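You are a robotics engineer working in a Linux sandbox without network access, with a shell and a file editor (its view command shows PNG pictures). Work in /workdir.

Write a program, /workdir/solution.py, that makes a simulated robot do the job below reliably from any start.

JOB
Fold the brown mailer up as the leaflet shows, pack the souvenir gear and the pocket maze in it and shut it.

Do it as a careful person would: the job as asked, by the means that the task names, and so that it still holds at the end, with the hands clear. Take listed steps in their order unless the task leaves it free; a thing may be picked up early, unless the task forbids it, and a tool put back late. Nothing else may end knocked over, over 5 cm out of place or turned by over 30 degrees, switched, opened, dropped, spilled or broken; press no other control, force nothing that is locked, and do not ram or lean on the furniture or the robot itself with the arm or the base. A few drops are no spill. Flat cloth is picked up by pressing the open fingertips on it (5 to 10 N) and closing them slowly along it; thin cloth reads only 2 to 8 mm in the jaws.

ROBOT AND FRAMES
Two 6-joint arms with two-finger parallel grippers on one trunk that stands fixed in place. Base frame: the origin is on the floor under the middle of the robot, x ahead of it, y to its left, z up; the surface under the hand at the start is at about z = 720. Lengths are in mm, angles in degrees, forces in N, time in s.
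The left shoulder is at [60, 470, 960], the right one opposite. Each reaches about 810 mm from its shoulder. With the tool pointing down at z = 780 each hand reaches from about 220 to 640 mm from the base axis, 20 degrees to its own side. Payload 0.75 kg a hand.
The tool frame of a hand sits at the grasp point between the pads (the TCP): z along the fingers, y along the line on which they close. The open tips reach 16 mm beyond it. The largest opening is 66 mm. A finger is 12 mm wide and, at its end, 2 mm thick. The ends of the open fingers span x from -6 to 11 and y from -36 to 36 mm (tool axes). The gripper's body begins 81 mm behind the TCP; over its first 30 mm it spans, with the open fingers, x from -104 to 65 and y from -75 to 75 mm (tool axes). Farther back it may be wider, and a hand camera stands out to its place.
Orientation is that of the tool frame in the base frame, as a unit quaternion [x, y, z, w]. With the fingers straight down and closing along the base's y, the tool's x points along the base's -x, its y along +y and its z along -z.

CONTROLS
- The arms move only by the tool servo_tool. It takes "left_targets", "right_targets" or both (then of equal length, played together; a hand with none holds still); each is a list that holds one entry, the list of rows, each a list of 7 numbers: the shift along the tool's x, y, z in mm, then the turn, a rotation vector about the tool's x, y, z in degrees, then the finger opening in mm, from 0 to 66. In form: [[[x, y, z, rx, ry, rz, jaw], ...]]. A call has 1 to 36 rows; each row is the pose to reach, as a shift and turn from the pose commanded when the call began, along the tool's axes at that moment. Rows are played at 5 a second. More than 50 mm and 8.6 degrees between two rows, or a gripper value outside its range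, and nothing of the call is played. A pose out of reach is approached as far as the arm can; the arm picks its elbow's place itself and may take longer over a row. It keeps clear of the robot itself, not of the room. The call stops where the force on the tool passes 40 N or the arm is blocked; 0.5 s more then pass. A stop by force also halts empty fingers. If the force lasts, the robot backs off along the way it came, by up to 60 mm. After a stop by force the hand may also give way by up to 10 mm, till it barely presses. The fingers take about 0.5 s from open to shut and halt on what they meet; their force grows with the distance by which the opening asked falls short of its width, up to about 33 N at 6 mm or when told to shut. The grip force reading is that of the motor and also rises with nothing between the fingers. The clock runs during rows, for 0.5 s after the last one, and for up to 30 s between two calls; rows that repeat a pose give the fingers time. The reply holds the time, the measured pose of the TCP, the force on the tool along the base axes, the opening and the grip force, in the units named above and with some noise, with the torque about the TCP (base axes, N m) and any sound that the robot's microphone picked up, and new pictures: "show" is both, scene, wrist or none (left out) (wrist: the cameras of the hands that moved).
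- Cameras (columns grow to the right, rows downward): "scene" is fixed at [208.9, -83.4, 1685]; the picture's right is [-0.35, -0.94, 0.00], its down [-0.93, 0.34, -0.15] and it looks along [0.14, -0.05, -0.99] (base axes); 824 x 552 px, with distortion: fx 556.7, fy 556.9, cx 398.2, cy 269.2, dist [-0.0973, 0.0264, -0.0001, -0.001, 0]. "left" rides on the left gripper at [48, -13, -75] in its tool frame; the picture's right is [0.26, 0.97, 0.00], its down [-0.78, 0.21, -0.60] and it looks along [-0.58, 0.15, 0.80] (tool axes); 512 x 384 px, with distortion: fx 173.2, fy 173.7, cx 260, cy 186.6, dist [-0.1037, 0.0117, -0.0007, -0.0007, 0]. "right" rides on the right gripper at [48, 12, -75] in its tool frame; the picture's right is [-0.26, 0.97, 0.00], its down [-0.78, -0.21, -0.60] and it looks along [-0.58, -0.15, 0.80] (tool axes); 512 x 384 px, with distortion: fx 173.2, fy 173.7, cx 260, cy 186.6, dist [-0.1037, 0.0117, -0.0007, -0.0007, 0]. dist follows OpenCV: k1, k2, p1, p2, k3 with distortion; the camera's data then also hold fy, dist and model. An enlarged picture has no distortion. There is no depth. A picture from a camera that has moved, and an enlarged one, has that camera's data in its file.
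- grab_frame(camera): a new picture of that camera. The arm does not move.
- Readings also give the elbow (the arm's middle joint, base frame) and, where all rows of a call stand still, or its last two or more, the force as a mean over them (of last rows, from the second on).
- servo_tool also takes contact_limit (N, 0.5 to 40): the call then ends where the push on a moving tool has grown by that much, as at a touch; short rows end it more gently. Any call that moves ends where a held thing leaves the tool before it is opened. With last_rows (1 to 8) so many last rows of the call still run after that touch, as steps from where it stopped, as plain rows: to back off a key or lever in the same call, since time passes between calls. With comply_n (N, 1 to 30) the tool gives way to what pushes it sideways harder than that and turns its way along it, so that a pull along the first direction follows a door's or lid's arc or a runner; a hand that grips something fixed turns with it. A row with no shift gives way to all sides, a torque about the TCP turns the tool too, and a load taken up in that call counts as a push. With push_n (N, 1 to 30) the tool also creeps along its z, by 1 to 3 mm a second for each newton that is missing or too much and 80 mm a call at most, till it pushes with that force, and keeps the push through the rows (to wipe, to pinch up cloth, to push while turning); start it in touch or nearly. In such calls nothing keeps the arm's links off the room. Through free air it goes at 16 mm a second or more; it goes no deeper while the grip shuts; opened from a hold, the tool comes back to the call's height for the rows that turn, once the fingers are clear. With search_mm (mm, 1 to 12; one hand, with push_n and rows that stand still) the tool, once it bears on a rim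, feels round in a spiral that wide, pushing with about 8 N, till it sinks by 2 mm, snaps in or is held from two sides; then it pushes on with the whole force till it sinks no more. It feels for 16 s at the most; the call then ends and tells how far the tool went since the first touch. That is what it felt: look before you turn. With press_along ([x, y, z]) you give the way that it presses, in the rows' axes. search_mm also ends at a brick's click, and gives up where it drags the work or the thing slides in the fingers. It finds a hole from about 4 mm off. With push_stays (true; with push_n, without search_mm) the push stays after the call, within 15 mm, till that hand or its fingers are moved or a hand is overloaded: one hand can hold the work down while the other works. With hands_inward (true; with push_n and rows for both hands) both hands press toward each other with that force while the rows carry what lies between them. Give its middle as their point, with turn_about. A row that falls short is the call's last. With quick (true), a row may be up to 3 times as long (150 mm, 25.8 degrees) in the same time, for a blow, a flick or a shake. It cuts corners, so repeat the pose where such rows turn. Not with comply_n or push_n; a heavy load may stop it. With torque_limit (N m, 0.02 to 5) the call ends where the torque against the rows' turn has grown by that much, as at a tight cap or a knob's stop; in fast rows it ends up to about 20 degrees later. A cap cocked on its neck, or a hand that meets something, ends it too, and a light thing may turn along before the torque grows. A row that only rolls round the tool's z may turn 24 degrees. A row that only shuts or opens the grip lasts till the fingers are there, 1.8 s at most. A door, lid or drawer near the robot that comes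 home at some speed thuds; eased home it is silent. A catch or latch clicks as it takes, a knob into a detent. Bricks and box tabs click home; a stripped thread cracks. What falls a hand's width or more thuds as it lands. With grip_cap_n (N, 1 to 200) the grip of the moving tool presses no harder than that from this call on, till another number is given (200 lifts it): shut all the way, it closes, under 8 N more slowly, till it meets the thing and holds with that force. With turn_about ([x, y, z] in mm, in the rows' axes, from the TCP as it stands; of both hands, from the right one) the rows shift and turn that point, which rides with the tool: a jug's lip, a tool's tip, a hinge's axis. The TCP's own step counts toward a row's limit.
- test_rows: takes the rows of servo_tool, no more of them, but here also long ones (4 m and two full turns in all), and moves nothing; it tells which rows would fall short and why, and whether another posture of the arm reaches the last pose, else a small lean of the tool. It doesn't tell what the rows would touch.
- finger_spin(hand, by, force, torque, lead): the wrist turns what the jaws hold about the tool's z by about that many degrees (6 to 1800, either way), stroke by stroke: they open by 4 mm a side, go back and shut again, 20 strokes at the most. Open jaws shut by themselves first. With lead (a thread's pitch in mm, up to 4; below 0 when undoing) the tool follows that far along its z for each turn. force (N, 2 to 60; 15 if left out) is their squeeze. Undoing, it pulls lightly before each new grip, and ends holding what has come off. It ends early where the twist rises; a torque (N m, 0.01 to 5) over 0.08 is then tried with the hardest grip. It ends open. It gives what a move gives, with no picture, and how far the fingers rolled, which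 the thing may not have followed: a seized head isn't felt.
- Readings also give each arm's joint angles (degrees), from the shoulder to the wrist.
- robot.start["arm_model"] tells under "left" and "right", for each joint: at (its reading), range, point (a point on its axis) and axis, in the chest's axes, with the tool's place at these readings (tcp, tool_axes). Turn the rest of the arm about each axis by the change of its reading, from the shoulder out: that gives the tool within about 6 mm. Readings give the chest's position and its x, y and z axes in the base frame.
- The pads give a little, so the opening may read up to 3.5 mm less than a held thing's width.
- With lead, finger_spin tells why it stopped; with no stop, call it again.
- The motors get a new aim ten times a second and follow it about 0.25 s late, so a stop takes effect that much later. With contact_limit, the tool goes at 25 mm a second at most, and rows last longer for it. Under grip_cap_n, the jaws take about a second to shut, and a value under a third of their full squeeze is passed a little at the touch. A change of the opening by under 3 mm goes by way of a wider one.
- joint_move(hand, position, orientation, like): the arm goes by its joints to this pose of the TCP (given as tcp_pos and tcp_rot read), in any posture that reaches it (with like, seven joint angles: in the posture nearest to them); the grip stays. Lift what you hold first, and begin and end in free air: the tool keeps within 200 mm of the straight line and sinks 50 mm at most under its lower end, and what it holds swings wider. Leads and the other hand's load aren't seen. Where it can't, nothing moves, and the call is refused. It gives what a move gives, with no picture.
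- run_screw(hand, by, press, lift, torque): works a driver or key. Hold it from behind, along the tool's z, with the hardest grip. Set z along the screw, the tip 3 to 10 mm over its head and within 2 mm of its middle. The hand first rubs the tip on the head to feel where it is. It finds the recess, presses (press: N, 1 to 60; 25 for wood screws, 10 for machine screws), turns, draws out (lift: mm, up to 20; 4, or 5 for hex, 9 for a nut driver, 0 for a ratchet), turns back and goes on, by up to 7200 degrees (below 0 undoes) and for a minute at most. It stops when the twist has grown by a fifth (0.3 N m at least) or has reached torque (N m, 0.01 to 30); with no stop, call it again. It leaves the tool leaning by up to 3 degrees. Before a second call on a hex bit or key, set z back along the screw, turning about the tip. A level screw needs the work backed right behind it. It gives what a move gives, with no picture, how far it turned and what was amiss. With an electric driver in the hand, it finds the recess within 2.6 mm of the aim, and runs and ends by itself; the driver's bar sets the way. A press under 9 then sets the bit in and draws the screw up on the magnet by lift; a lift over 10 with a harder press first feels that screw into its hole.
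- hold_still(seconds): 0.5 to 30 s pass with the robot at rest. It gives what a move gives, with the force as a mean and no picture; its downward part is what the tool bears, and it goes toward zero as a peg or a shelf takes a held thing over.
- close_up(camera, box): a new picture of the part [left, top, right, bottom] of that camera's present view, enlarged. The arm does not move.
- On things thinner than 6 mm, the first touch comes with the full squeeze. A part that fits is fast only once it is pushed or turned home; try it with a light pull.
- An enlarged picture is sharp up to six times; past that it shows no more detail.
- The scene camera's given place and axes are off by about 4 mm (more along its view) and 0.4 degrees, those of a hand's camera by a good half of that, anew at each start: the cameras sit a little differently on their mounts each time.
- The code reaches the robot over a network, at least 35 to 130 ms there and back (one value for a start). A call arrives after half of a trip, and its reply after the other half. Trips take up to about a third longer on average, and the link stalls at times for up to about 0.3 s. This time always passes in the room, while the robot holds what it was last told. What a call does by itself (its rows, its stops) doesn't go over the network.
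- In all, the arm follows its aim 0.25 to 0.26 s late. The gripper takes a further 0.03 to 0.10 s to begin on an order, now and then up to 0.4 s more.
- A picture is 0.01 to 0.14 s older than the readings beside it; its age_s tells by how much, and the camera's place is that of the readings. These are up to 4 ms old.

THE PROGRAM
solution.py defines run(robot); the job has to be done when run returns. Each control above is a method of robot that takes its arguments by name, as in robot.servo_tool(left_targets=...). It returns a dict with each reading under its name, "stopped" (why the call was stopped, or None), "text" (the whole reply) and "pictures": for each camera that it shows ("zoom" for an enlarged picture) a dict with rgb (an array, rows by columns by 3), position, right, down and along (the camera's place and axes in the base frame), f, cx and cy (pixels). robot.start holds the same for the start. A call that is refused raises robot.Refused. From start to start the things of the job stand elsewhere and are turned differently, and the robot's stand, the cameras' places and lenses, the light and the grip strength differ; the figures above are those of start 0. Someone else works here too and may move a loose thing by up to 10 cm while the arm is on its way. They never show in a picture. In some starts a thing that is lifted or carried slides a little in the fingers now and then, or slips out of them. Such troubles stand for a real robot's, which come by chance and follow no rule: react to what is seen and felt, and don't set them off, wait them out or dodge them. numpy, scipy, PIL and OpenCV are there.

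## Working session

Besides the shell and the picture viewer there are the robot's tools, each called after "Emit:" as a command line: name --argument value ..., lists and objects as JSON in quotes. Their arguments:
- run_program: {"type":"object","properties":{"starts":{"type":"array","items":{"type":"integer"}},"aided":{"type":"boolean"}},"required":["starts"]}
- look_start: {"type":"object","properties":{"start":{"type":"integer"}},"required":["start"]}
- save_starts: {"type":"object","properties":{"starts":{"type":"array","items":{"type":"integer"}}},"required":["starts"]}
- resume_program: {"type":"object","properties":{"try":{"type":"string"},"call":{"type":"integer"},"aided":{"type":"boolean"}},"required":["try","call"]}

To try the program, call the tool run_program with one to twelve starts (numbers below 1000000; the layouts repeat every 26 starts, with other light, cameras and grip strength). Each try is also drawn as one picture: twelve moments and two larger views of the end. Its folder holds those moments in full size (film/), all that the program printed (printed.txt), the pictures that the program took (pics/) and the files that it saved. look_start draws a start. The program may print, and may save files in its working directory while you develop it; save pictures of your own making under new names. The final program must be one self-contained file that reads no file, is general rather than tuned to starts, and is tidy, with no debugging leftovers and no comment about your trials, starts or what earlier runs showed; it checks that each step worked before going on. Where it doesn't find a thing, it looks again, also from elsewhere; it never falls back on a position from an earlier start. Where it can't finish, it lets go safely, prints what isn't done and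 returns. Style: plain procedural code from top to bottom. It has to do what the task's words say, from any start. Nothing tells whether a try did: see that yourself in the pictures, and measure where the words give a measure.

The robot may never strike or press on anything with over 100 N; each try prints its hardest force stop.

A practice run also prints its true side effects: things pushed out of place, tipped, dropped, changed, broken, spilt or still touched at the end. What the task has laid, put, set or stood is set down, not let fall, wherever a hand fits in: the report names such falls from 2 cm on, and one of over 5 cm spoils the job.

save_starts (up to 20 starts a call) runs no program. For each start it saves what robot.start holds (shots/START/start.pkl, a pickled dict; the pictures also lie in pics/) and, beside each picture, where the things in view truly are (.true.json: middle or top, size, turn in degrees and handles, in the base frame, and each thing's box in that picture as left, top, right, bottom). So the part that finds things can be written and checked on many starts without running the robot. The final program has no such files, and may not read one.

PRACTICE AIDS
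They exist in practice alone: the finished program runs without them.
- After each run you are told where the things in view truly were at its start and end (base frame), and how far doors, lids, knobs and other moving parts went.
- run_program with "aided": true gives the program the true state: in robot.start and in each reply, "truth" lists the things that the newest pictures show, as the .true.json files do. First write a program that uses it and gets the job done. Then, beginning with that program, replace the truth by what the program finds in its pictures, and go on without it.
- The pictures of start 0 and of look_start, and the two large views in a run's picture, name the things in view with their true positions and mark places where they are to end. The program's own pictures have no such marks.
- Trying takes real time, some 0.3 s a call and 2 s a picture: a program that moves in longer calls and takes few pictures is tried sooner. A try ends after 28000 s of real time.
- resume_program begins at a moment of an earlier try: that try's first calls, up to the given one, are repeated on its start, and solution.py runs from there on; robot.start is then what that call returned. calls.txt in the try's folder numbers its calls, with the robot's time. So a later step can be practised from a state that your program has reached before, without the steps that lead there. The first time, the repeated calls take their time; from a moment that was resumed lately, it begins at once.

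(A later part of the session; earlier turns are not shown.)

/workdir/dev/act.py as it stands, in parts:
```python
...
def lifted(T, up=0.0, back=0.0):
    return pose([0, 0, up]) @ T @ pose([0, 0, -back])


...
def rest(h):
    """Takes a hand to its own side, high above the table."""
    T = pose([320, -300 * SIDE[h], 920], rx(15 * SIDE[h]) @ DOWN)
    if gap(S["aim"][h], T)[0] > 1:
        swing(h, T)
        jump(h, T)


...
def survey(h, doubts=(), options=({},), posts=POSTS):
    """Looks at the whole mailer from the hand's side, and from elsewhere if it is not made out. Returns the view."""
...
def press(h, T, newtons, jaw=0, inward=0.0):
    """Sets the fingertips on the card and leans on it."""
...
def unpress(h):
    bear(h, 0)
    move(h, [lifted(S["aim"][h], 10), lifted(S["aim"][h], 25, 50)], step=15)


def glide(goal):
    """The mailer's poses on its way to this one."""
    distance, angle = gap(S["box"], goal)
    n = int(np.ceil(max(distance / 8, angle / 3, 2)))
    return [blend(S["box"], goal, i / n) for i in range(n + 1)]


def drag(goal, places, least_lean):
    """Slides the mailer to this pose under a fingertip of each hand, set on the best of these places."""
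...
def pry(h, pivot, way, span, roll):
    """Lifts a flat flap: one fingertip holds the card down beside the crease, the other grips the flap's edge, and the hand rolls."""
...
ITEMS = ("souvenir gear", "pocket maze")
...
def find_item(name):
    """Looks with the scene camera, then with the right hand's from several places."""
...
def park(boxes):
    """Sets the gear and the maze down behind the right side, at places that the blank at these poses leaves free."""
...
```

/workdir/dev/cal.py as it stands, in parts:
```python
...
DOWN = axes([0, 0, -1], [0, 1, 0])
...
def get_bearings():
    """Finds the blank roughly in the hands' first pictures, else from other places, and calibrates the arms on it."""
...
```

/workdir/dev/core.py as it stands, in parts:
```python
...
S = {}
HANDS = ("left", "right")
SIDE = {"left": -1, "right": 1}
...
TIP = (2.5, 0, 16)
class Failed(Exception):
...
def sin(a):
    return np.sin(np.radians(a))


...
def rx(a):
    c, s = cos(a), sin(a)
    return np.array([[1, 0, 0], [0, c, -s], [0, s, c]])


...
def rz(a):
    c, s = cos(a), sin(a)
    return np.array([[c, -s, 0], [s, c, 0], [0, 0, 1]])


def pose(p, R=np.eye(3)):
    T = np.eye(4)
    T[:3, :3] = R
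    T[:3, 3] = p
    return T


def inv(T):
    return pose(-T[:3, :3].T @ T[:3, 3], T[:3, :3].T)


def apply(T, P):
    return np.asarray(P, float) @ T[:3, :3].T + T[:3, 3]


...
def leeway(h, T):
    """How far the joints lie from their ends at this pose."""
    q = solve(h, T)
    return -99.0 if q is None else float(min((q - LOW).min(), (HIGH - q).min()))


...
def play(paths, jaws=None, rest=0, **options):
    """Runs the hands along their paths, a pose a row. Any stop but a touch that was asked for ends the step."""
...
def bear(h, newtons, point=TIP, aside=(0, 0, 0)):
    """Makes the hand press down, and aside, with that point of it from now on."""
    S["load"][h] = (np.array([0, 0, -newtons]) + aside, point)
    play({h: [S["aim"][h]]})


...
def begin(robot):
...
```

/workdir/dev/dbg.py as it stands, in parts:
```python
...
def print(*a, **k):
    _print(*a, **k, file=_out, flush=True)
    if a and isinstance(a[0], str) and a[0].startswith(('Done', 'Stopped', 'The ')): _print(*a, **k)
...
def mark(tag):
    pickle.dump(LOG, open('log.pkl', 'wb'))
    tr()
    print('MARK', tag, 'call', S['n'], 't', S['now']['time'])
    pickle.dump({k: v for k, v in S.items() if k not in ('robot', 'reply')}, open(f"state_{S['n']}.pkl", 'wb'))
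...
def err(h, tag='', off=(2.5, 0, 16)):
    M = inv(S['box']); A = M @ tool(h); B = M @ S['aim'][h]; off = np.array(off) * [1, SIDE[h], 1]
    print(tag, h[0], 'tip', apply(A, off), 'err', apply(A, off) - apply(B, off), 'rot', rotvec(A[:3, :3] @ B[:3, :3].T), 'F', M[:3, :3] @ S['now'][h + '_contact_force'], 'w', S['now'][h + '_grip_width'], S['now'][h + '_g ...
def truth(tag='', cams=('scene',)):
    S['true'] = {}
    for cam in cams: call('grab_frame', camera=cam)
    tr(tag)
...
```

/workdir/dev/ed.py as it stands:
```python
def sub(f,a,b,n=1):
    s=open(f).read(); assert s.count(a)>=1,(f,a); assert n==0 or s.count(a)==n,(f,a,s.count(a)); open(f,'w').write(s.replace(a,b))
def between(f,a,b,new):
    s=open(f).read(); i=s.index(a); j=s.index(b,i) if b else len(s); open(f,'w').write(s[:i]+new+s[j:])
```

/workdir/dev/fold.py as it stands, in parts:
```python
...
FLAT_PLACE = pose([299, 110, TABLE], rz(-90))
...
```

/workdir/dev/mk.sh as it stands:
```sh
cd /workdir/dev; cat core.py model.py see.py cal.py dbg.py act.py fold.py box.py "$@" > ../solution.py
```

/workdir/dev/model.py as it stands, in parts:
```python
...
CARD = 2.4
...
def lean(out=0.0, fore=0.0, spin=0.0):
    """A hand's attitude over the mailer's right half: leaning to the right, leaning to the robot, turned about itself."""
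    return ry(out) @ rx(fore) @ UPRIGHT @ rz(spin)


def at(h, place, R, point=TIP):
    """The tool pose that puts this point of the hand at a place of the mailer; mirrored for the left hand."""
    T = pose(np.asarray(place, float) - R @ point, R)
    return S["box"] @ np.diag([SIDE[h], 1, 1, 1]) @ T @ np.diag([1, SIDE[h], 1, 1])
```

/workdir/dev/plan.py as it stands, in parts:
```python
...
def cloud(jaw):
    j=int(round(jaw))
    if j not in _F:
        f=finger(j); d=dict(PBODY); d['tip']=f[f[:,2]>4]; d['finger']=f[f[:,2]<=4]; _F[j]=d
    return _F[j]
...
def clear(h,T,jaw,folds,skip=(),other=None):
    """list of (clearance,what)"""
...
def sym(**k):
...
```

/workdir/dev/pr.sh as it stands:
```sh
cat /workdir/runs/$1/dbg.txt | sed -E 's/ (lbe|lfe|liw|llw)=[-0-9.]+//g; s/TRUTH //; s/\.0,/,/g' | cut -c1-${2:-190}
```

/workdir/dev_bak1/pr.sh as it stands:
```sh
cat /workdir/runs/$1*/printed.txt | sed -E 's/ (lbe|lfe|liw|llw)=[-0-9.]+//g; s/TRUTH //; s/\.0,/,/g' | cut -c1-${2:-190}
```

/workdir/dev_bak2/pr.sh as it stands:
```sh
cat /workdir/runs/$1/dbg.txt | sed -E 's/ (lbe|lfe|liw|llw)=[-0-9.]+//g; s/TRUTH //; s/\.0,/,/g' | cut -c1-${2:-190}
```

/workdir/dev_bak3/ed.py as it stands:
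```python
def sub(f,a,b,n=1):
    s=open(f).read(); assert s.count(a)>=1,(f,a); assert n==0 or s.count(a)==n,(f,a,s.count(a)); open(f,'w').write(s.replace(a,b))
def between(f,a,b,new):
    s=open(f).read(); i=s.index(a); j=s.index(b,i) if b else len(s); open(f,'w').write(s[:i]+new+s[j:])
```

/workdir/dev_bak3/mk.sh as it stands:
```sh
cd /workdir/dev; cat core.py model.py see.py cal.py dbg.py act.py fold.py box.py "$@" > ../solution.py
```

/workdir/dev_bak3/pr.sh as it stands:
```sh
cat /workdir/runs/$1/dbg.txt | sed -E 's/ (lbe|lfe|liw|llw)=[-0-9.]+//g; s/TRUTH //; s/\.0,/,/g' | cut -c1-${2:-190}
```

```bash
cd /workdir; cat dev/plan.py; cat dev/p15.py; grep -h "^down\|inside" -A1 runs/066_start{2,4,5,17,22}/dbg.txt | grep -v "^--" | cut -c1-140 | grep -v "detour\|fit "
```

```text
import os
D=os.path.dirname(os.path.abspath(__file__))
exec(open(D+'/core.py').read()); exec(open(D+'/model.py').read())
from scipy.spatial import cKDTree
np.set_printoptions(precision=1,suppress=True,linewidth=200)
def boxpts(x0,x1,y0,y1,z0,z1,st=6):
    g=np.stack(np.meshgrid(*[np.linspace(a,b,max(2,int((b-a)/st)+2)) for a,b in((x0,x1),(y0,y1),(z0,z1))],indexing='ij'),-1)
    m=np.ones(g.shape[:3],bool); m[1:-1,1:-1,1:-1]=False
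    return g[m]
def finger(jaw):
    P=[]
    for z in np.r_[np.arange(16,-20,-2.),np.arange(-20,-77,-4.)]:
        d=16-z; yi=jaw/2+0.095*d; yo=jaw/2+np.interp(d,[0,46,68,92],[2,20.5,27,27])
        x0=np.interp(d,[0,70,76,92],[-3.5,-26,-18,-18]); x1=np.interp(d,[0,66,76,92],[8.5,30,18,18])
        p=boxpts(x0,x1,yi,yo,z,z,4); P+= [p,p*[1,-1,1]]
    return np.unique(np.vstack(P).round(2),axis=0)
PBODY={'rail':boxpts(-20,20,-75,75,-101,-76),'motor':boxpts(-38,22,-22,22,-136,-90),'d405':np.vstack([boxpts(-113,-62,-24,24,-138,-100),boxpts(-62,-38,-24,24,-138,-115)]),
      'cam':np.vstack([boxpts(38,64,-24,24,-96,-73),boxpts(20,40,-16,16,-92,-84)]),'wrist':boxpts(-30,30,-30,30,-215,-136,10)}
_F={}
def cloud(jaw):
    j=int(round(jaw))
    if j not in _F:
        f=finger(j); d=dict(PBODY); d['tip']=f[f[:,2]>4]; d['finger']=f[f[:,2]<=4]; _F[j]=d
    return _F[j]
def armpts(h,q):
    T,pts,pins=chain(h,q); a,b=pts[2],pts[3]; d=unit(b-a); e=unit(np.cross(d,[0,0,1])); f=np.cross(d,e)
    return np.array([a+(b-a)*t+30*(cos(k)*e+sin(k)*f) for t in np.linspace(0,1.05,22) for k in range(0,360,45)])
DT={}
for n,(_,_,_,o) in PANELS.items():
    im=np.full((900,900),255,np.uint8); cv2.fillPoly(im,[np.round((np.array(o)+450)*16).astype(np.int32)],0,shift=4); DT[n]=cv2.distanceTransform(im,cv2.DIST_L2,5)
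ik=solve
def world(h,T,jaw):
    d={k:apply(T,p) for k,p in cloud(jaw).items()}; q=ik(h,T)
    if q is not None: d['arm']=armpts(h,q)
    return d,q
def clear(h,T,jaw,folds,skip=(),other=None):
    """list of (clearance,what)"""
    W,q=world(h,T,jaw); out=[]
    if q is None: return [(-99,'reach')],None
    out+=[((q[2]-28)*1.0,'stretch'),((q[4]-8)*1.5,'q5'),(HIGH[4]-q[4],'q5max'),(165-abs(q[3]),'q4'),(165-abs(q[5]),'q6'),((HIGH[1]-q[1])*2,'q2'),((HIGH[2]-q[2]),'q3')]
    names=list(W); allp=np.vstack([W[k] for k in names]); lab=np.concatenate([[i]*len(W[k]) for i,k in enumerate(names)]); ok=lab!=names.index('tip')
    d=np.where(lab<names.index('tip'),allp[:,2]-720,99); out.append((d.min(),names[lab[d.argmin()]]+'-table'))
    d=np.maximum(allp[:,0]-170,allp[:,2]-852); out.append((d.min(),names[lab[d.argmin()]]+'-platform'))
    for n in PANELS:
        if n=='floor': continue
        p=apply(inv(S['box']@placed(n,folds)),allp); ij=np.clip(np.round(p[:,:2]+450).astype(int),0,899)
        d=np.hypot(DT[n][ij[:,1],ij[:,0]],np.maximum(np.abs(p[:,2]-1.2)-1.2,0))
        flat=abs(placed(n,folds)[2,2]-1)<1e-3 and placed(n,folds)[2,3]<1
        if flat or any(k in n for k in skip): d=np.where(lab<names.index('tip'),d,99)
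        out.append((d.min(),names[lab[d.argmin()]]+'-'+n))
    if other is not None:
        d=other.query(allp[::2])[0]; out.append((d.min(),names[lab[::2][d.argmin()]]+'-other'))
    return sorted(out),q
def tree(h,T,jaw): return cKDTree(np.vstack(list(world(h,T,jaw)[0].values())))
def report(tag,h,frames,skip=(),other=None,n=4):
    best={}; Q=[]
    wh={}
    for T,jaw,folds in frames:
        o,q=clear(h,T,jaw,folds,skip,other); Q.append(q)
        for c,w in o:
            if c<best.get(w,99): best[w]=c; wh[w]=apply(inv(S['box']),T[:3,3]).round().astype(int)
    o=sorted((c,w+str(wh[w]).replace('  ',' ')) for w,c in best.items())
    if tag is not None:
        Qa=np.array([q for q in Q if q is not None]).reshape(-1,6)
        print(tag,' '.join('%s %.0f;'%(w,c) for c,w in o[:n]),'| q3',Qa[:,2].round()[[0,-1]] if len(Qa) else '','q4',Qa[:,3].round()[[0,-1]] if len(Qa) else '','q5min',Qa[:,4].min().round() if len(Qa) else '','q6',Qa[:,5].round()[[0,-1]] if len(Qa) else '')
    return o[0][0]
def draw(hands,folds,name='a'):
    ims=[]
    for ax in ((0,2),(1,2),(0,1)):
        im=np.full((520,620,3),255,np.uint8)
        def px(P): return np.round(np.c_[310+P[:,ax[0]]*1.1,(470 if ax[1]==2 else 330)-P[:,ax[1]]*1.1]).astype(np.int32)
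        for h,T,jaw in hands:
            for p in px(apply(inv(S['box']),np.vstack(list(world(h,T,jaw)[0].values())))): cv2.circle(im,tuple(map(int,p)),0,(200,80,0) if h=='left' else (0,120,0),-1)
        for n,(_,_,_,o) in PANELS.items(): cv2.polylines(im,[px(apply(placed(n,folds),np.c_[o,[1.2]*len(o)]))],True,(0,60,200),1,cv2.LINE_AA)
        ims.append(im)
    cv2.imwrite(f'/workdir/pics/{name}.png',np.hstack(ims))
def setbox(x,y,yaw=-90): S['box']=pose([x,y,720],rz(yaw))
def sym(**k):
    d={}
    for n,a in k.items():
        n=n.replace('_',' ')
        if n in PANELS: d[n]=a
        else:
            for h in HANDS: d[f'{h} {n}']=a
    return d
from plan import *
import itertools
S['offset']={h:np.zeros(6) for h in HANDS}
closed=sym(outer=89.5,top=83,inner=96,front_ear=89.5,back_ear=89.5,front=88,wing=90)
def ev(h,out,spin,r,show=False):
    w={}
    for c in ((338,42),(328,48)):
        S['box']=pose([*c,720],rz(-90))
        for back,lid,tuck,jaw,off in ((91,54,52,28,60),(91,54,52,28,0),(91,20,69,28,60),(91,20,69,28,0),(87,25,60,3,0),(83,0,66,3,0),(83,-20,69,3,0),(83,5,69,22,0),(83,5,69,22,60)):
            f={**closed,'back':back,'lid':lid,'tuck':tuck}; F=placed('tuck',f)
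            T=at(h,apply(F,[54,213+r,CARD/2]),F[:3,:3]@rx(-90)@lean(out,0,spin))@pose([0,0,-off])
            o,q=clear(h,T,jaw,f)
            for d,n in o:
                if n.endswith('tuck') and n.startswith(('tip','finger')): continue
                d+=6*('platform' in n)
                if d<w.get(n,(99,))[0]: w[n]=(d,lid)
    if show: print(h,out,spin,r,[(n,round(d),a) for n,(d,a) in sorted(w.items(),key=lambda x:x[1][0])[:5]])
    return min(d for d,a in w.values())
R=sorted(((ev(*x),x) for x in itertools.product(HANDS,(60,70,80,90,100),(90,-90),(30,38))),reverse=True)
for _,x in R[:8]: ev(*x,1)
down j54.5 g23.4 F[ 1.6 -2.5  6.7] TRUTH [342.0, 35.0, 721.0] -91.0 0 bw=84.9 fw=89.8 lbe=89.4 lfe=89.5 liw=96.5 llw=14.9 low=89.5 lwt=82.7 
 r tip [-30.3  14.1  15.4] err [-2.3  1.1  4. ] rot [0.1 0.5 0.3] F [ 1.6 -2.5  6.7] w 54.5 23.4
inside pocket maze 697 [-30.2  14.9  14. ]
down j52.8 g23.5 F[11.8 -4.6 12.9] TRUTH [343.0, 37.0, 721.0] -91.0 0 bw=84.9 fw=89.8 lfe=89.5 liw=96.5 llw=14.9 low=89.5 lwt=82.7 rbe=89.4 
 r tip [23.5 -3.8 19.8] err [-3.5  2.2  8.4] rot [0.4 0.6 0.5] F [11.8 -4.6 12.9] w 52.8 23.5
inside souvenir gear 456 [25.5 -4.1 14. ]
down j54.0 g33.2 F[ 9.7 -4.8  5.8] TRUTH [336.0, 34.0, 721.0] -90.0 0 bw=84.0 fw=90.7 lbe=89.4 lfe=89.5 liw=99.0 llw=14.9 low=89.6 lwt=80.2 
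 r tip [-29.2  11.9  12.6] err [-1.2 -1.1  1.2] rot [-0.3  0.2  0.1] F [ 9.7 -4.8  5.8] w 54.0 33.2
inside souvenir gear 452 [-29.6  12.1  14. ]
down j53.8 g32.9 F[11.8 -5.3 12.5] TRUTH [336.0, 37.0, 721.0] -90.0 0 bw=84.0 fw=90.7 lfe=89.5 liw=99.0 llw=14.9 low=89.6 lwt=80.2 rbe=89.4 
 r tip [23.6 -4.9 20.5] err [-3.4  1.1  9.1] rot [0.5 0.7 0.4] F [11.8 -5.3 12.5] w 53.8 32.9
inside pocket maze 707 [23.2 -5.1 14. ]
down j54.1 g31.0 F[13.3 -6.7  5.2] TRUTH [338.0, 37.0, 721.0] -89.0 0 bw=84.2 fw=90.0 lbe=89.4 lfe=89.5 liw=96.0 llw=14.8 low=89.5 lwt=83.2 
 r tip [-29.5  14.4  13. ] err [-1.5  1.4  1.6] rot [ 0.   0.2 -0.3] F [13.3 -6.7  5.2] w 54.1 31.0
inside pocket maze 692 [-31.2  15.1  14. ]
down j53.8 g31.0 F[ 9.7 -2.5  7. ] TRUTH [332.0, 36.0, 723.0] -91.0 2 bw=84.2 fw=89.9 lbe=89.4 lfe=89.5 liw=96.0 llw=14.8 low=89.5 lwt=83.2 
 r tip [25.5 -2.7 15.4] err [-1.5  3.3  4. ] rot [ 0.6  0.8 -0.3] F [ 9.7 -2.5  7. ] w 53.8 31.0
inside souvenir gear 449 [26.5 -3.8 14. ]
down j53.0 g32.7 F[ 5.8 -2.8  6.3] TRUTH [334.0, 33.0, 721.0] -90.0 0 bw=84.3 fw=90.6 lbe=89.4 lfe=89.5 liw=96.0 llw=15.0 low=89.5 lwt=83.2 
 r tip [-29.8  13.8  16.9] err [-1.8  0.8  5.5] rot [0.2 0.3 0.3] F [ 5.8 -2.8  6.3] w 53.0 32.7
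inside pocket maze 712 [-31.7  15.   14. ]
down j53.1 g33.1 F[ 8.6 -4.6 10.5] TRUTH [335.0, 36.0, 721.0] -91.0 0 bw=84.3 fw=90.6 lbe=89.4 lfe=89.5 liw=96.0 llw=15.0 low=89.5 lwt=83.2 
 r tip [23.5 -3.7 21.3] err [-3.5  2.3  9.9] rot [0.6 0.9 0.3] F [ 8.6 -4.6 10.5] w 53.1 33.1
inside souvenir gear 446 [25.9 -3.8 14. ]
inside souvenir gear 0 
found souvenir gear [ 487.3 -138.7] None
down j52.4 g27.0 F[13.3 -6.3  6.2] TRUTH [342.0, 34.0, 721.0] -91.0 0 bw=84.1 fw=91.1 llw=14.8 low=89.5 lwt=83.5 rbe=89.4 riw=97.9 row=89.6 
 r tip [-31.2  14.7  16.4] err [-3.2  1.7  5. ] rot [0.3 0.4 0.3] F [13.3 -6.3  6.2] w 52.4 27.0
inside souvenir gear 444 [-28.3  14.1  14. ]
down j54.1 g26.3 F[11.2 -4.8 13.7] TRUTH [342.0, 38.0, 721.0] -92.0 0 bw=84.1 fw=91.1 llw=14.8 low=89.5 lwt=83.5 rbe=89.4 riw=97.9 row=89.6 
 r tip [23.  -5.9 20.7] err [-4.   0.1  9.3] rot [0.3 0.6 0.5] F [11.2 -4.8 13.7] w 54.1 26.3
inside pocket maze 704 [25.7 -6.4 14. ]
```

```bash
cd /workdir/dev; cat > p17.py <<'E'
from plan import *
import itertools
S['offset']={h:np.zeros(6) for h in HANDS}
f={**sym(outer=89.5,top=83,inner=96,front_ear=89.5,back_ear=89.5,front=90),'back':84,'left wing':15}
S['box']=pose([338,40,720],rz(-90))
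def ev(u,v,out,yaw,pitch,first=None,show=False):
    w={}
    for jaw,up in ((54,0),(61,0),(54,10),(61,30)):
        T=at('right',[u,v,CARD+8+4*sin(pitch)+up],rz(yaw)@lean(out,pitch,180))
        o,q=clear('right',T,jaw,f)
        for d,n in o:
            if d<w.get(n,(99,))[0]: w[n]=(d,jaw,up)
        if first is not None:
            P=apply(inv(S['box'])@T,np.vstack([cloud(jaw)['tip'],cloud(jaw)['finger']])); P=P[P[:,2]<22]
            if len(P):
                d=np.linalg.norm(P[:,:2]-first,axis=1).min()-28
                if d<w.get('finger-item',(99,))[0]: w['finger-item']=(d,jaw,up)
    if first is not None: w['item-item']=(np.hypot(u-first[0],v-first[1])-55.5,0,0)
    if show: print((u,v,out,yaw,pitch),[(n,round(d,1),a,b) for n,(d,a,b) in sorted(w.items(),key=lambda x:x[1][0])[:5]])
    return min(x[0] for x in w.values())
if __name__=='__main__':
    ev(-28,13,7,0,15,None,1); ev(27,-6,-3,20,15,(-30,14),1)
E
python p17.py; grep -n "" /dev/null; cat ../shots/*/ 2>/dev/null | head -0; python - <<'E'
import json,glob
f=sorted(glob.glob('/workdir/shots/*/pics/*scene.true.json'))[0]
for t in json.load(open(f)) if isinstance(json.load(open(f)),list) else json.load(open(f)).get('things',[]):
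    if 'mailer ' not in t['name'] : print(t)
E
```

```text
(-28, 13, 7, 0, 15) [('finger-left inner', np.float64(6.0), 61, 0), ('finger-left top', np.float64(7.0), 61, 0), ('finger-left front ear', np.float64(11.0), 61, 0), ('finger-left outer', np.float64(12.8), 61, 0), ('cam-lid', np.float64(13.1), 54, 0)]
(27, -6, -3, 20, 15) [('finger-front', np.float64(0.0), 54, 0), ('finger-right inner', np.float64(0.0), 54, 0), ('finger-right top', np.float64(0.0), 54, 0), ('finger-right outer', np.float64(1.2), 61, 0), ('finger-right front ear', np.float64(1.3), 61, 0)]
{'name': 'brown mailer', 'centre': [318.0, -67.0, 721.0], 'size': [176.0, 105.0, 3.0], 'yaw': -59.0, 'tilt': 0, 'foot_top_z': [720.0, 723.0], 'box': [311, 241, 422, 358]}
{'name': 'souvenir gear', 'centre': [303.0, -281.0, 728.0], 'size': [55.0, 55.0, 17.0], 'yaw': 103.0, 'tilt': 0, 'foot_top_z': [720.0, 737.0], 'box': [469, 247, 501, 280]}
{'name': 'pocket maze', 'centre': [506.0, -253.0, 728.0], 'size': [56.0, 56.0, 16.0], 'yaw': -45.0, 'tilt': 0, 'foot_top_z': [720.0, 736.0], 'box': [413, 148, 444, 180]}
```

```bash
cd /workdir/dev; cat > p18.py <<'E'
from p17 import *
R=sorted(((ev(u,v,out,yaw,15),u,v,out,yaw) for u in (-30,-33,-36) for v in (10,13) for out in (7,10,13) for yaw in (-10,0,10)),reverse=True)
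for u in (-30,-33,-36):
    for r in [r for r in R if r[1]==u][:2]: ev(*r[1:],15,None,1)
for first in ((-31,13),(-35,13)):
    R=sorted(((ev(u,v,out,yaw,15,first),u,v,out,yaw) for u in (22,25,28) for v in (-5,-1,3) for out in (-3,-7,-11) for yaw in (0,10,20)),reverse=True)
    print(first)
    for r in R[:4]: ev(*r[1:],15,first,1)
E
time python p18.py | sed 's/np.float64//g'
```

```text
(-30, 13, 13, 0, 15) [('finger-left inner', (10.0), 61, 0), ('finger-left top', (11.0), 61, 0), ('cam-lid', (12.7), 54, 0), ('finger-left front ear', (15.1), 61, 0), ('finger-left outer', (16.8), 61, 0)]
(-30, 10, 13, 0, 15) [('finger-left inner', (10.0), 61, 0), ('finger-left top', (11.0), 61, 0), ('finger-left front ear', (14.6), 61, 0), ('cam-lid', (15.7), 54, 0), ('finger-front', (16.7), 54, 0)]
(-33, 10, 13, 10, 15) [('cam-lid', (8.2), 54, 0), ('finger-left inner', (10.1), 61, 0), ('finger-left top', (11.0), 61, 0), ('finger-left back ear', (15.0), 61, 0), ('finger-left front ear', (16.7), 61, 0)]
(-33, 10, 10, 10, 15) [('finger-left inner', (7.0), 61, 0), ('finger-left top', (8.0), 61, 0), ('cam-lid', (9.3), 54, 0), ('finger-left back ear', (12.7), 61, 0), ('finger-left outer', (13.9), 61, 0)]
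(-36, 10, 13, 10, 15) [('finger-left inner', (7.2), 61, 0), ('finger-left top', (8.0), 61, 0), ('cam-lid', (8.2), 54, 0), ('finger-left back ear', (12.0), 61, 0), ('finger-left front ear', (13.8), 61, 0)]
(-36, 13, 13, 10, 15) [('cam-lid', (5.2), 54, 0), ('finger-left inner', (7.2), 61, 0), ('finger-left top', (8.0), 61, 0), ('finger-left back ear', (11.8), 61, 0), ('finger-left outer', (13.9), 61, 0)]
(-31, 13)
(28, -1, -3, 20, 15) [('finger-front', (0.0), 54, 0), ('finger-right inner', (0.0), 54, 0), ('finger-right top', (0.0), 54, 0), ('finger-right outer', (0.2), 61, 0), ('finger-item', (2.2), 61, 0)]
(28, -1, -7, 20, 15) [('finger-front', (0.0), 54, 0), ('finger-right inner', (0.0), 54, 0), ('finger-right top', (0.0), 61, 0), ('finger-item', (1.4), 61, 0), ('finger-right outer', (3.9), 61, 0)]
(28, -1, -11, 20, 15) [('finger-front', (0.0), 54, 0), ('finger-item', (0.6), 61, 0), ('finger-right inner', (1.4), 61, 0), ('finger-right top', (3.0), 61, 0), ('item-item', (5.1), 0, 0)]
(28, -5, -3, 20, 15) [('finger-front', (0.0), 54, 0), ('finger-right inner', (0.0), 54, 0), ('finger-right top', (0.0), 54, 0), ('finger-right outer', (0.2), 61, 0), ('finger-right front ear', (1.0), 61, 0)]
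(-35, 13)
(28, -5, -3, 0, 15) [('finger-item', (0.4), 61, 0), ('finger-right inner', (1.9), 61, 0), ('finger-right top', (3.0), 61, 0), ('finger-front', (5.0), 54, 0), ('finger-right front ear', (5.6), 61, 0)]
(28, 3, -3, 20, 15) [('finger-right inner', (0.0), 54, 0), ('finger-right top', (0.0), 54, 0), ('finger-front', (0.0), 61, 0), ('finger-right outer', (0.2), 61, 0), ('finger-item', (2.9), 61, 0)]
(28, 3, -7, 20, 15) [('finger-front', (0.0), 54, 0), ('finger-right inner', (0.0), 54, 0), ('finger-right top', (0.0), 61, 0), ('finger-item', (1.8), 61, 0), ('finger-right outer', (3.9), 61, 0)]
(28, 3, -11, 20, 15) [('finger-front', (0.0), 54, 0), ('finger-item', (0.7), 61, 0), ('finger-right inner', (1.4), 61, 0), ('finger-right top', (3.0), 61, 0), ('finger-right outer', (8.1), 61, 0)]
real	0m20.731s
user	0m20.571s
sys	0m0.187s
```

```bash
cd /workdir/dev; cat > p18.py <<'E'
from p17 import *
ev(-36,10,12,8,15,None,1)
for first in ((-37,11),):
    R=sorted(((ev(u,v,out,yaw,15,first),u,v,out,yaw) for u in (26,28,30,32) for v in (-5,-1,3) for out in (-5,-8,-11) for yaw in (-10,-5,0,5)),reverse=True)
    print(first)
    for r in R[:6]: ev(*r[1:],15,first,1)
E
time python p18.py | sed 's/np.float64//g'
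```

```text
(-36, 10, 12, 8, 15) [('finger-left inner', (6.4), 61, 0), ('finger-left top', (7.1), 61, 0), ('cam-lid', (9.9), 54, 0), ('finger-left back ear', (11.3), 61, 0), ('finger-left front ear', (11.8), 61, 0)]
(-37, 11)
(32, -1, -5, -10, 15) [('finger-item', (3.1), 61, 0), ('finger-right inner', (3.1), 61, 0), ('finger-right top', (4.0), 61, 0), ('finger-front', (5.4), 61, 0), ('finger-right front ear', (9.4), 61, 0)]
(32, -5, -8, -5, 15) [('finger-item', (3.0), 61, 0), ('finger-right inner', (6.0), 61, 0), ('finger-front', (6.5), 54, 0), ('finger-right top', (7.0), 61, 0), ('finger-right front ear', (9.6), 61, 0)]
(32, -1, -5, -5, 15) [('finger-right inner', (3.0), 61, 0), ('finger-item', (3.6), 61, 0), ('finger-right top', (4.0), 61, 0), ('finger-right front ear', (6.8), 61, 0), ('finger-front', (8.7), 54, 0)]
(32, -5, -5, -5, 15) [('finger-right inner', (3.0), 61, 0), ('finger-right top', (4.0), 61, 0), ('finger-item', (4.6), 61, 0), ('finger-front', (5.3), 61, 0), ('finger-right front ear', (6.7), 61, 0)]
(32, -5, -8, -10, 15) [('finger-item', (2.8), 61, 0), ('finger-front', (3.9), 61, 0), ('finger-right inner', (6.2), 61, 0), ('finger-right top', (7.0), 61, 0), ('finger-right front ear', (11.7), 61, 0)]
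(32, 3, -5, -5, 15) [('finger-item', (2.8), 61, 0), ('finger-right inner', (3.0), 61, 0), ('finger-right top', (4.0), 61, 0), ('finger-right front ear', (6.8), 61, 0), ('finger-right outer', (9.7), 61, 0)]
real	0m12.591s
user	0m12.618s
sys	0m0.186s
```

```bash
cd /workdir; for s in 17 5 4 2 22 6; do echo "== $s"; sh dev/pr.sh 066_start$s 150 | sed -n '/MARK centred/,/MARK pried/p' | grep "shut\|rolled\|^survey\|stopped\|broke" | sed -E 's/ bw=[0-9.]+//'| tail -n +7; done
```

```text
== 17
shut j61.9 g6.4 F[-2.6 -3.  26. ] [344, 31, 722.0] -92.0 0
rolled j45.7 g0.0 F[-5.  -7.  21.7] [344, 31, 722.0] -91.0 0 fw=6.7
survey [350, 29, 721.0] -92.0 0 fw=7.2 riw=14.8
shut j64.7 g5.7 F[-4.6 -4.7 24.3] [350, 29, 722.0] -91.0 0 fw=7.2
rolled j56.1 g10.5 F[-7.5 -9.3 24.8] [349, 29, 721.0] -91.0 0 fw=42.7
survey [352, 28, 721.0] -91.0 0 fw=16.5 riw=14.6
== 5
shut j60.4 g8.6 F[-2.2 -1.1 21.9] [352, 32, 722.0] -91.0 0
rolled j49.7 g0.0 F[-3.8 -5.  22.1] [352, 33, 722.0] -91.0 0 fw=4.3
survey [356, 32, 721.0] -91.0 0 fw=5.5 riw=14.6
shut j61.8 g8.6 F[-6.  -4.3 21.9] [356, 32, 722.0] -91.0 0 fw=5.6
rolled j56.1 g12.5 F[-6.4 -8.3 22. ] [356, 32, 721.0] -91.0 0 fw=41.0
survey [359, 32, 721.0] -91.0 0 fw=15.6 riw=14.5
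== 4
shut j62.4 g8.3 F[-1.9 -5.3 19.2] [352, 34, 721.0] -89.0 0
rolled j56.3 g12.0 F[-7.7 -9.8 23.9] [353, 34, 721.0] -89.0 0 fw=35.4
survey [356, 34, 721.0] -89.0 0 fw=13.8 riw=14.8
== 2
shut j65.2 g6.0 F[-6.7 -4.9 26.2] [354, 28, 722.0] -90.0 0
rolled j55.5 g11.4 F[-7.7 -7.  25.6] [354, 28, 721.0] -90.0 0 fw=34.9
survey [357, 27, 721.0] -90.0 0 fw=11.6 riw=15.2
== 22
shut j61.1 g7.2 F[-4.6 -2.7 21.7] [354, 33, 722.0] -91.0 0
rolled j55.3 g13.1 F[-8.1 -9.1 25. ] [355, 33, 721.0] -91.0 0 fw=35.1
survey [359, 33, 721.0] -90.0 0 fw=11.8 riw=13.7
== 6
stopped: 206 a row fell short
The step broke off: a row fell short
survey [352, 29, 721.0] -91.0 0 riw=14.8
stopped: 224 a row fell short
The step broke off: a row fell short
survey [352, 29, 721.0] -91.0 0 riw=14.8
shut j62.6 g4.0 F[-8.  -4.2 23.6] [351, 29, 721.0] -91.0 0
rolled j56.0 g12.9 F[-10.   -9.5  24.8] [352, 29, 721.0] -91.0 0 fw=36.0
survey [356, 28, 721.0] -91.0 0 fw=12.6 riw=14.7
```

```bash
cd /workdir/dev; python - <<'E'
from ed import *
between('act.py','def drag(','def pry(','''def drag(goal, places, least_lean):
    """Slides the mailer to this pose under a fingertip of each hand that reaches it, set on the best of these places."""
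    paths = {}
    for h in HANDS:
        choices = []
        for rank, (u, v) in enumerate(places):
            tips = [apply(box, [u * SIDE[h], v, CARD]) for box in glide(goal)]
            for out in range(least_lean, 50, 5):
                R = rx(out * SIDE[h]) @ DOWN
                path = [pose(tip - R @ TIP, R) for tip in tips]
                ease = min(14, *(leeway(h, lifted(T, up)) for T in path for up in (0, 60)))
                under = [tips[0][:2] - [0, SIDE[h] * out * k] for k in (0, 0.5, 1, 1.5, 2, 2.5)]
                space = min(55, *(np.linalg.norm(item - p) for item in S["items"].values() for p in under))
                if ease > 3:
                    choices.append((3 * space + 5 * ease - out - rank, path))
        if choices:
            paths[h] = max(choices, key=lambda choice: choice[0])[1]
    if not paths:
        raise Failed("the mailer is out of reach")
    for h, path in paths.items():
        press(h, path[0], S.get("N", 12))
    for h, path in paths.items():
        way = path[-1][:3, 3] - path[0][:3, 3]
        S["load"][h] = (S["load"][h][0] + S.get("ff", 4) * way / max(np.linalg.norm(way), 20), TIP)
    n = len(path)
    for a, b in ((1, n // 3 + 1), (n // 3 + 1, 2 * n // 3 + 1), (2 * n // 3 + 1, n)):
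        play({h: path[a:b] for h, path in paths.items()})
        truth("drag"); [err(h) for h in paths]; print([S["way"][h] for h in paths])
    for h in paths:
        bear(h, 0)
    for h in paths:
        unpress(h)
    S["box"] = goal


''')
E
cat > r4.py <<'E'


def run(robot):
    begin(robot)
    get_bearings()
    for name in ITEMS:
        find_item(name)
    park(glide(FLAT_PLACE))
    rest("right")
    survey("left")
    rest("left")
    mark("parked")
    first = S["box"].copy()
    for N, ff in ((10, 0), (12, 4), (18, 6)):
        for goal in (FLAT_PLACE, first):
            S["N"], S["ff"] = (N, ff) if goal is FLAT_PLACE else (14, 4)
            print("== N", S["N"], "ff", S["ff"])
            drag(goal, ((125, 30), (125, -25), (185, 20), (185, -20), (200, -30), (55, 160)), 0)
            rest("right"); survey("left"); rest("left")
E
sh mk.sh r4.py
```

```text
(no output)
```

Emit:
run_program --starts '[16]' --aided true

```text
start 16: the program crashed; ended at 190 s after 109 calls; force stops 1, the hardest at 40 N; side effects: none; picture: runs/067_start16/film.png
truly, at the start (base frame, mm): brown mailer middle [320.0, 151.0, 721.0], turned -67.0 degrees; souvenir gear middle [257.0, -81.0, 728.0], turned 141.0 degrees; brown mailer inside top [323.0, 153.0, 723.0], turned -67.0 degrees; pocket maze middle [543.0, -23.0, 728.0], turned -137.0 degrees; brown mailer right inner wall middle [393.0, -17.0, 721.0], turned to 0.0 degrees (shut 90.0, open 0.0); brown mailer right wall top middle [380.0, 13.0, 721.0], turned to 0.0 degrees (shut 90.0, open 0.0); brown mailer right front ear middle [289.0, 20.0, 721.0], turned to -0.0 degrees (shut 90.0, open 0.0); brown mailer right outer wall middle [367.0, 43.0, 721.0], turned to -0.0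 degrees (shut 90.0, open 0.0); brown mailer right back ear middle [437.0, 84.0, 721.0], turned to 0.0 degrees (shut 90.0, open 0.0); brown mailer left back ear middle [351.0, 282.0, 721.0], turned to 0.0 degrees (shut 90.0, open 0.0); brown mailer back wall middle [395.0, 184.0, 721.0], turned to -0.0 degrees (shut 90.0, open 0.0); brown mailer left outer wall middle [273.0, 259.0, 721.0], turned to -0.0 degrees (shut 90.0, open 0.0); brown mailer front wall middle [245.0, 118.0, 721.0], turned to 0.0 degrees (shut 90.0, open 0.0); brown mailer left wall top middle [260.0, 289.0, 721.0], turned to 0.0 degrees (shut 90.0, open 0.0); brown mailer left lid wing middle [430.0, 306.0, 721.0], turned to 0.0 degrees (shut 90.0, open 0.0); brown mailer lid middle [469.0, 216.0, 721.0], turned to -0.0 degrees (shut 90.0, open 0.0)
truly, at the end (base frame, mm): brown mailer middle [331.0, 129.0, 722.0], turned -68.0 degrees; souvenir gear middle [486.0, -136.0, 728.0], turned 80.0 degrees; brown mailer inside top [335.0, 130.0, 723.0], turned -68.0 degrees; pocket maze middle [518.0, -76.0, 728.0], turned -109.0 degrees; brown mailer right inner wall middle [400.0, -41.0, 721.0], turned to 0.2 degrees (shut 90.0, open 0.0); brown mailer left outer wall middle [287.0, 238.0, 722.0], turned to 0.0 degrees (shut 90.0, open 0.0); brown mailer left wall top middle [275.0, 269.0, 722.0], turned to 0.8 degrees (shut 90.0, open 0.0); brown mailer left back ear middle [366.0, 259.0, 722.0], turned to 0.2 degrees (shut 90.0, open 0.0); brown mailer right wall top middle [388.0, -11.0, 722.0], turned to -0.1 degrees (shut 90.0, open 0.0); brown mailer left inner wall middle [263.0, 299.0, 722.0], turned to -0.0 degrees (shut 90.0, open 0.0); brown mailer right outer wall middle [375.0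, 19.0, 722.0], turned to -0.1 degrees (shut 90.0, open 0.0); brown mailer right front ear middle [297.0, -2.0, 722.0], turned to -0.0 degrees (shut 90.0, open 0.0); brown mailer left front ear middle [216.0, 199.0, 722.0], turned to 0.2 degrees (shut 90.0, open 0.0); brown mailer left lid wing middle [446.0, 281.0, 722.0], turned to 0.1 degrees (shut 90.0, open 0.0); brown mailer back wall middle [408.0, 159.0, 722.0], turned to -0.0 degrees (shut 90.0, open 0.0); brown mailer right back ear middle [446.0, 58.0, 722.0], turned to 0.0 degrees (shut 90.0, open 0.0)
truly, parts that move: brown mailer right inner wall turns from 90 (shut) to 0 (open) degrees: 0 at the start, 0 to 0.2 on the way, 0.2 at the end; brown mailer right wall top turns from 90 (shut) to 0 (open) degrees: 0 at the start, -0.1 to 0 on the way, -0.1 at the end; brown mailer right front ear turns from 90 (shut) to 0 (open) degrees: -0 at the start, -0 to -0 on the way, -0 at the end; brown mailer right outer wall turns from 90 (shut) to 0 (open) degrees: -0 at the start, -0.2 to -0 on the way, -0.1 at the end; brown mailer right back ear turns from 90 (shut) to 0 (open) degrees: 0 at the start, 0 to 0 on the way, 0 at the end; brown mailer left back ear turns from 90 (shut) to 0 (open) degrees: 0 at the start, 0 to 0.2 on the way, 0.2 at the end; brown mailer back wall turns from 90 (shut) to 0 (open) degrees: -0 at the start, -0 to -0 on the way, -0 at the end; brown mailer left outer wall turns from 90 (shut) to 0 (open) degrees: -0 at the start, -0.1 to -0 on the way, 0 at the end
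Traceback (most recent call last):
  File "solution.py", line 1729, in run
    drag(goal, ((125, 30), (125, -25), (185, 20), (185, -20), (200, -30), (55, 160)), 0)
    ~~~~^^^^^^^^^^^^^^^^^^^^^^^^^^^^^^^^^^^^^^^^^^^^^^^^^^^^^^^^^^^^^^^^^^^^^^^^^^^^^^^^
  File "solution.py", line 977, in drag
    play({h: path[a:b] for h, path in paths.items()})
    ~~~~^^^^^^^^^^^^^^^^^^^^^^^^^^^^^^^^^^^^^^^^^^^^^
  File "solution.py", line 279, in play
    raise Failed(stopped)
<run_path>.Failed: stopped in row 3 (right hand): the force on the tool passed its limit at 40 N (the readings are from after the stop); the commanded pose is now the measured one
```

```bash
cd /workdir; sh dev/pr.sh 067_start16 200 | sed -n '/MARK/,$p'; grep -n "" runs/067_start16/calls.txt | tail -8 | cut -c1-250
```

```text
MARK parked call 70 t 137.8
== N 10 ff 0
press l tip [-126.1   29.3    2.2] err [-1.1 -0.7 -0.2] rot [ 0.   0.3 -0.2] F [-9.1 -3.8 20.9] w 0.0 23.6
press r tip [198.8 -26.8   2.7] err [-1.2  3.2  0.3] rot [ 0.3 -0.1  0. ] F [-0.4  3.3 13.8] w 0.0 21.4
drag [318, 139, 722.0] -71.0 0 
 l tip [-113.3   32.3    2.1] err [-6.5 -2.3 -0.3] rot [-0.5  1.3 -0.5] F [-15.7  -4.9  22.7] w 0.0 23.4
 r tip [206.7 -69.9   2.8] err [1.7 5.  0.4] rot [ 0.7 -0.1 -0.3] F [-4.5 12.8  3.3] w 0.0 21.4
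[array([ 1.,  1., -1., -1.,  1.,  1.]), array([ 1., -1.,  1.,  1., -1.,  1.])]
drag [330, 122, 722.0] -71.0 0 
 l tip [-92.6  36.9   2.2] err [-6.9 -1.  -0.2] rot [-0.4  1.1 -0.1] F [-14.9  -3.3  21.3] w 0.0 23.2
 r tip [ 208.7 -117.2   -0.1] err [ 3.1  1.2 -2.5] rot [-0.  -0.5 -0.2] F [-3.7 11.  -1.7] w 0.0 22.0
[array([ 1.,  1., -1., -1.,  1.,  1.]), array([ 1., -1.,  1.,  1., -1.,  1.])]
drag [338, 108, 722.0] -71.0 0 
 l tip [-76.8  39.    2.2] err [-6.7 -0.3 -0.2] rot [-0.4  1.1 -0.1] F [-16.   -3.4  21.1] w 0.0 23.7
 r tip [ 207.  -143.9   -0.2] err [ 3.6  2.4 -2.6] rot [-0.  -0.6 -0.3] F [-4.4 11.6 -2.4] w 0.0 21.8
[array([ 1.,  1., -1., -1.,  1.,  1.]), array([ 1., -1.,  1.,  1., -1.,  1.])]
  fit left 0.08 0.99 [344.  105.1] -70.6 moved [ 4.9 45. ] 
survey [342, 101, 722.0] -71.0 0 
== N 14 ff 4
press l tip [-124.4   29.5    2.3] err [ 0.6 -0.5 -0.1] rot [-0.1 -0.3 -0.2] F [-1.6 -1.6 16. ] w 0.1 22.9
press r tip [200.7 -28.1   3.1] err [0.7 1.9 0.7] rot [-0.  -0.   0.1] F [ 5.5 -8.9 18.8] w 0.0 22.0
drag [338, 112, 722.0] -70.0 0 
 l tip [-139.7   25.1    2.4] err [ 1.5 -0.8  0. ] rot [-0.  -0.3  0.2] F [11.2  4.4  6.4] w 0.1 23.5
 r tip [189.2 -23.5   3. ] err [4.2 3.6 0.6] rot [ 0.2 -0.1  0.1] F [10.6 -9.  17.2] w 0.0 21.5
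[array([-1., -1.,  1.,  1., -1., -1.]), array([ 1.,  1., -1.,  1.,  1.,  1.])]
stopped: 107 stopped in row 3 (right hand): the force on the tool passed its limit at 40 N (the readings are from after the stop); the commanded pose is now the measured one
102:102 184.5 s servo_tool
103:103 185.7 s servo_tool
104:104 186.4 s servo_tool
105:105 187.4 s servo_tool
106:106 187.4 s grab_frame
107:107 188.8 s servo_tool
108:108 189.6 s joint_move
109:109 190.4 s joint_move
```

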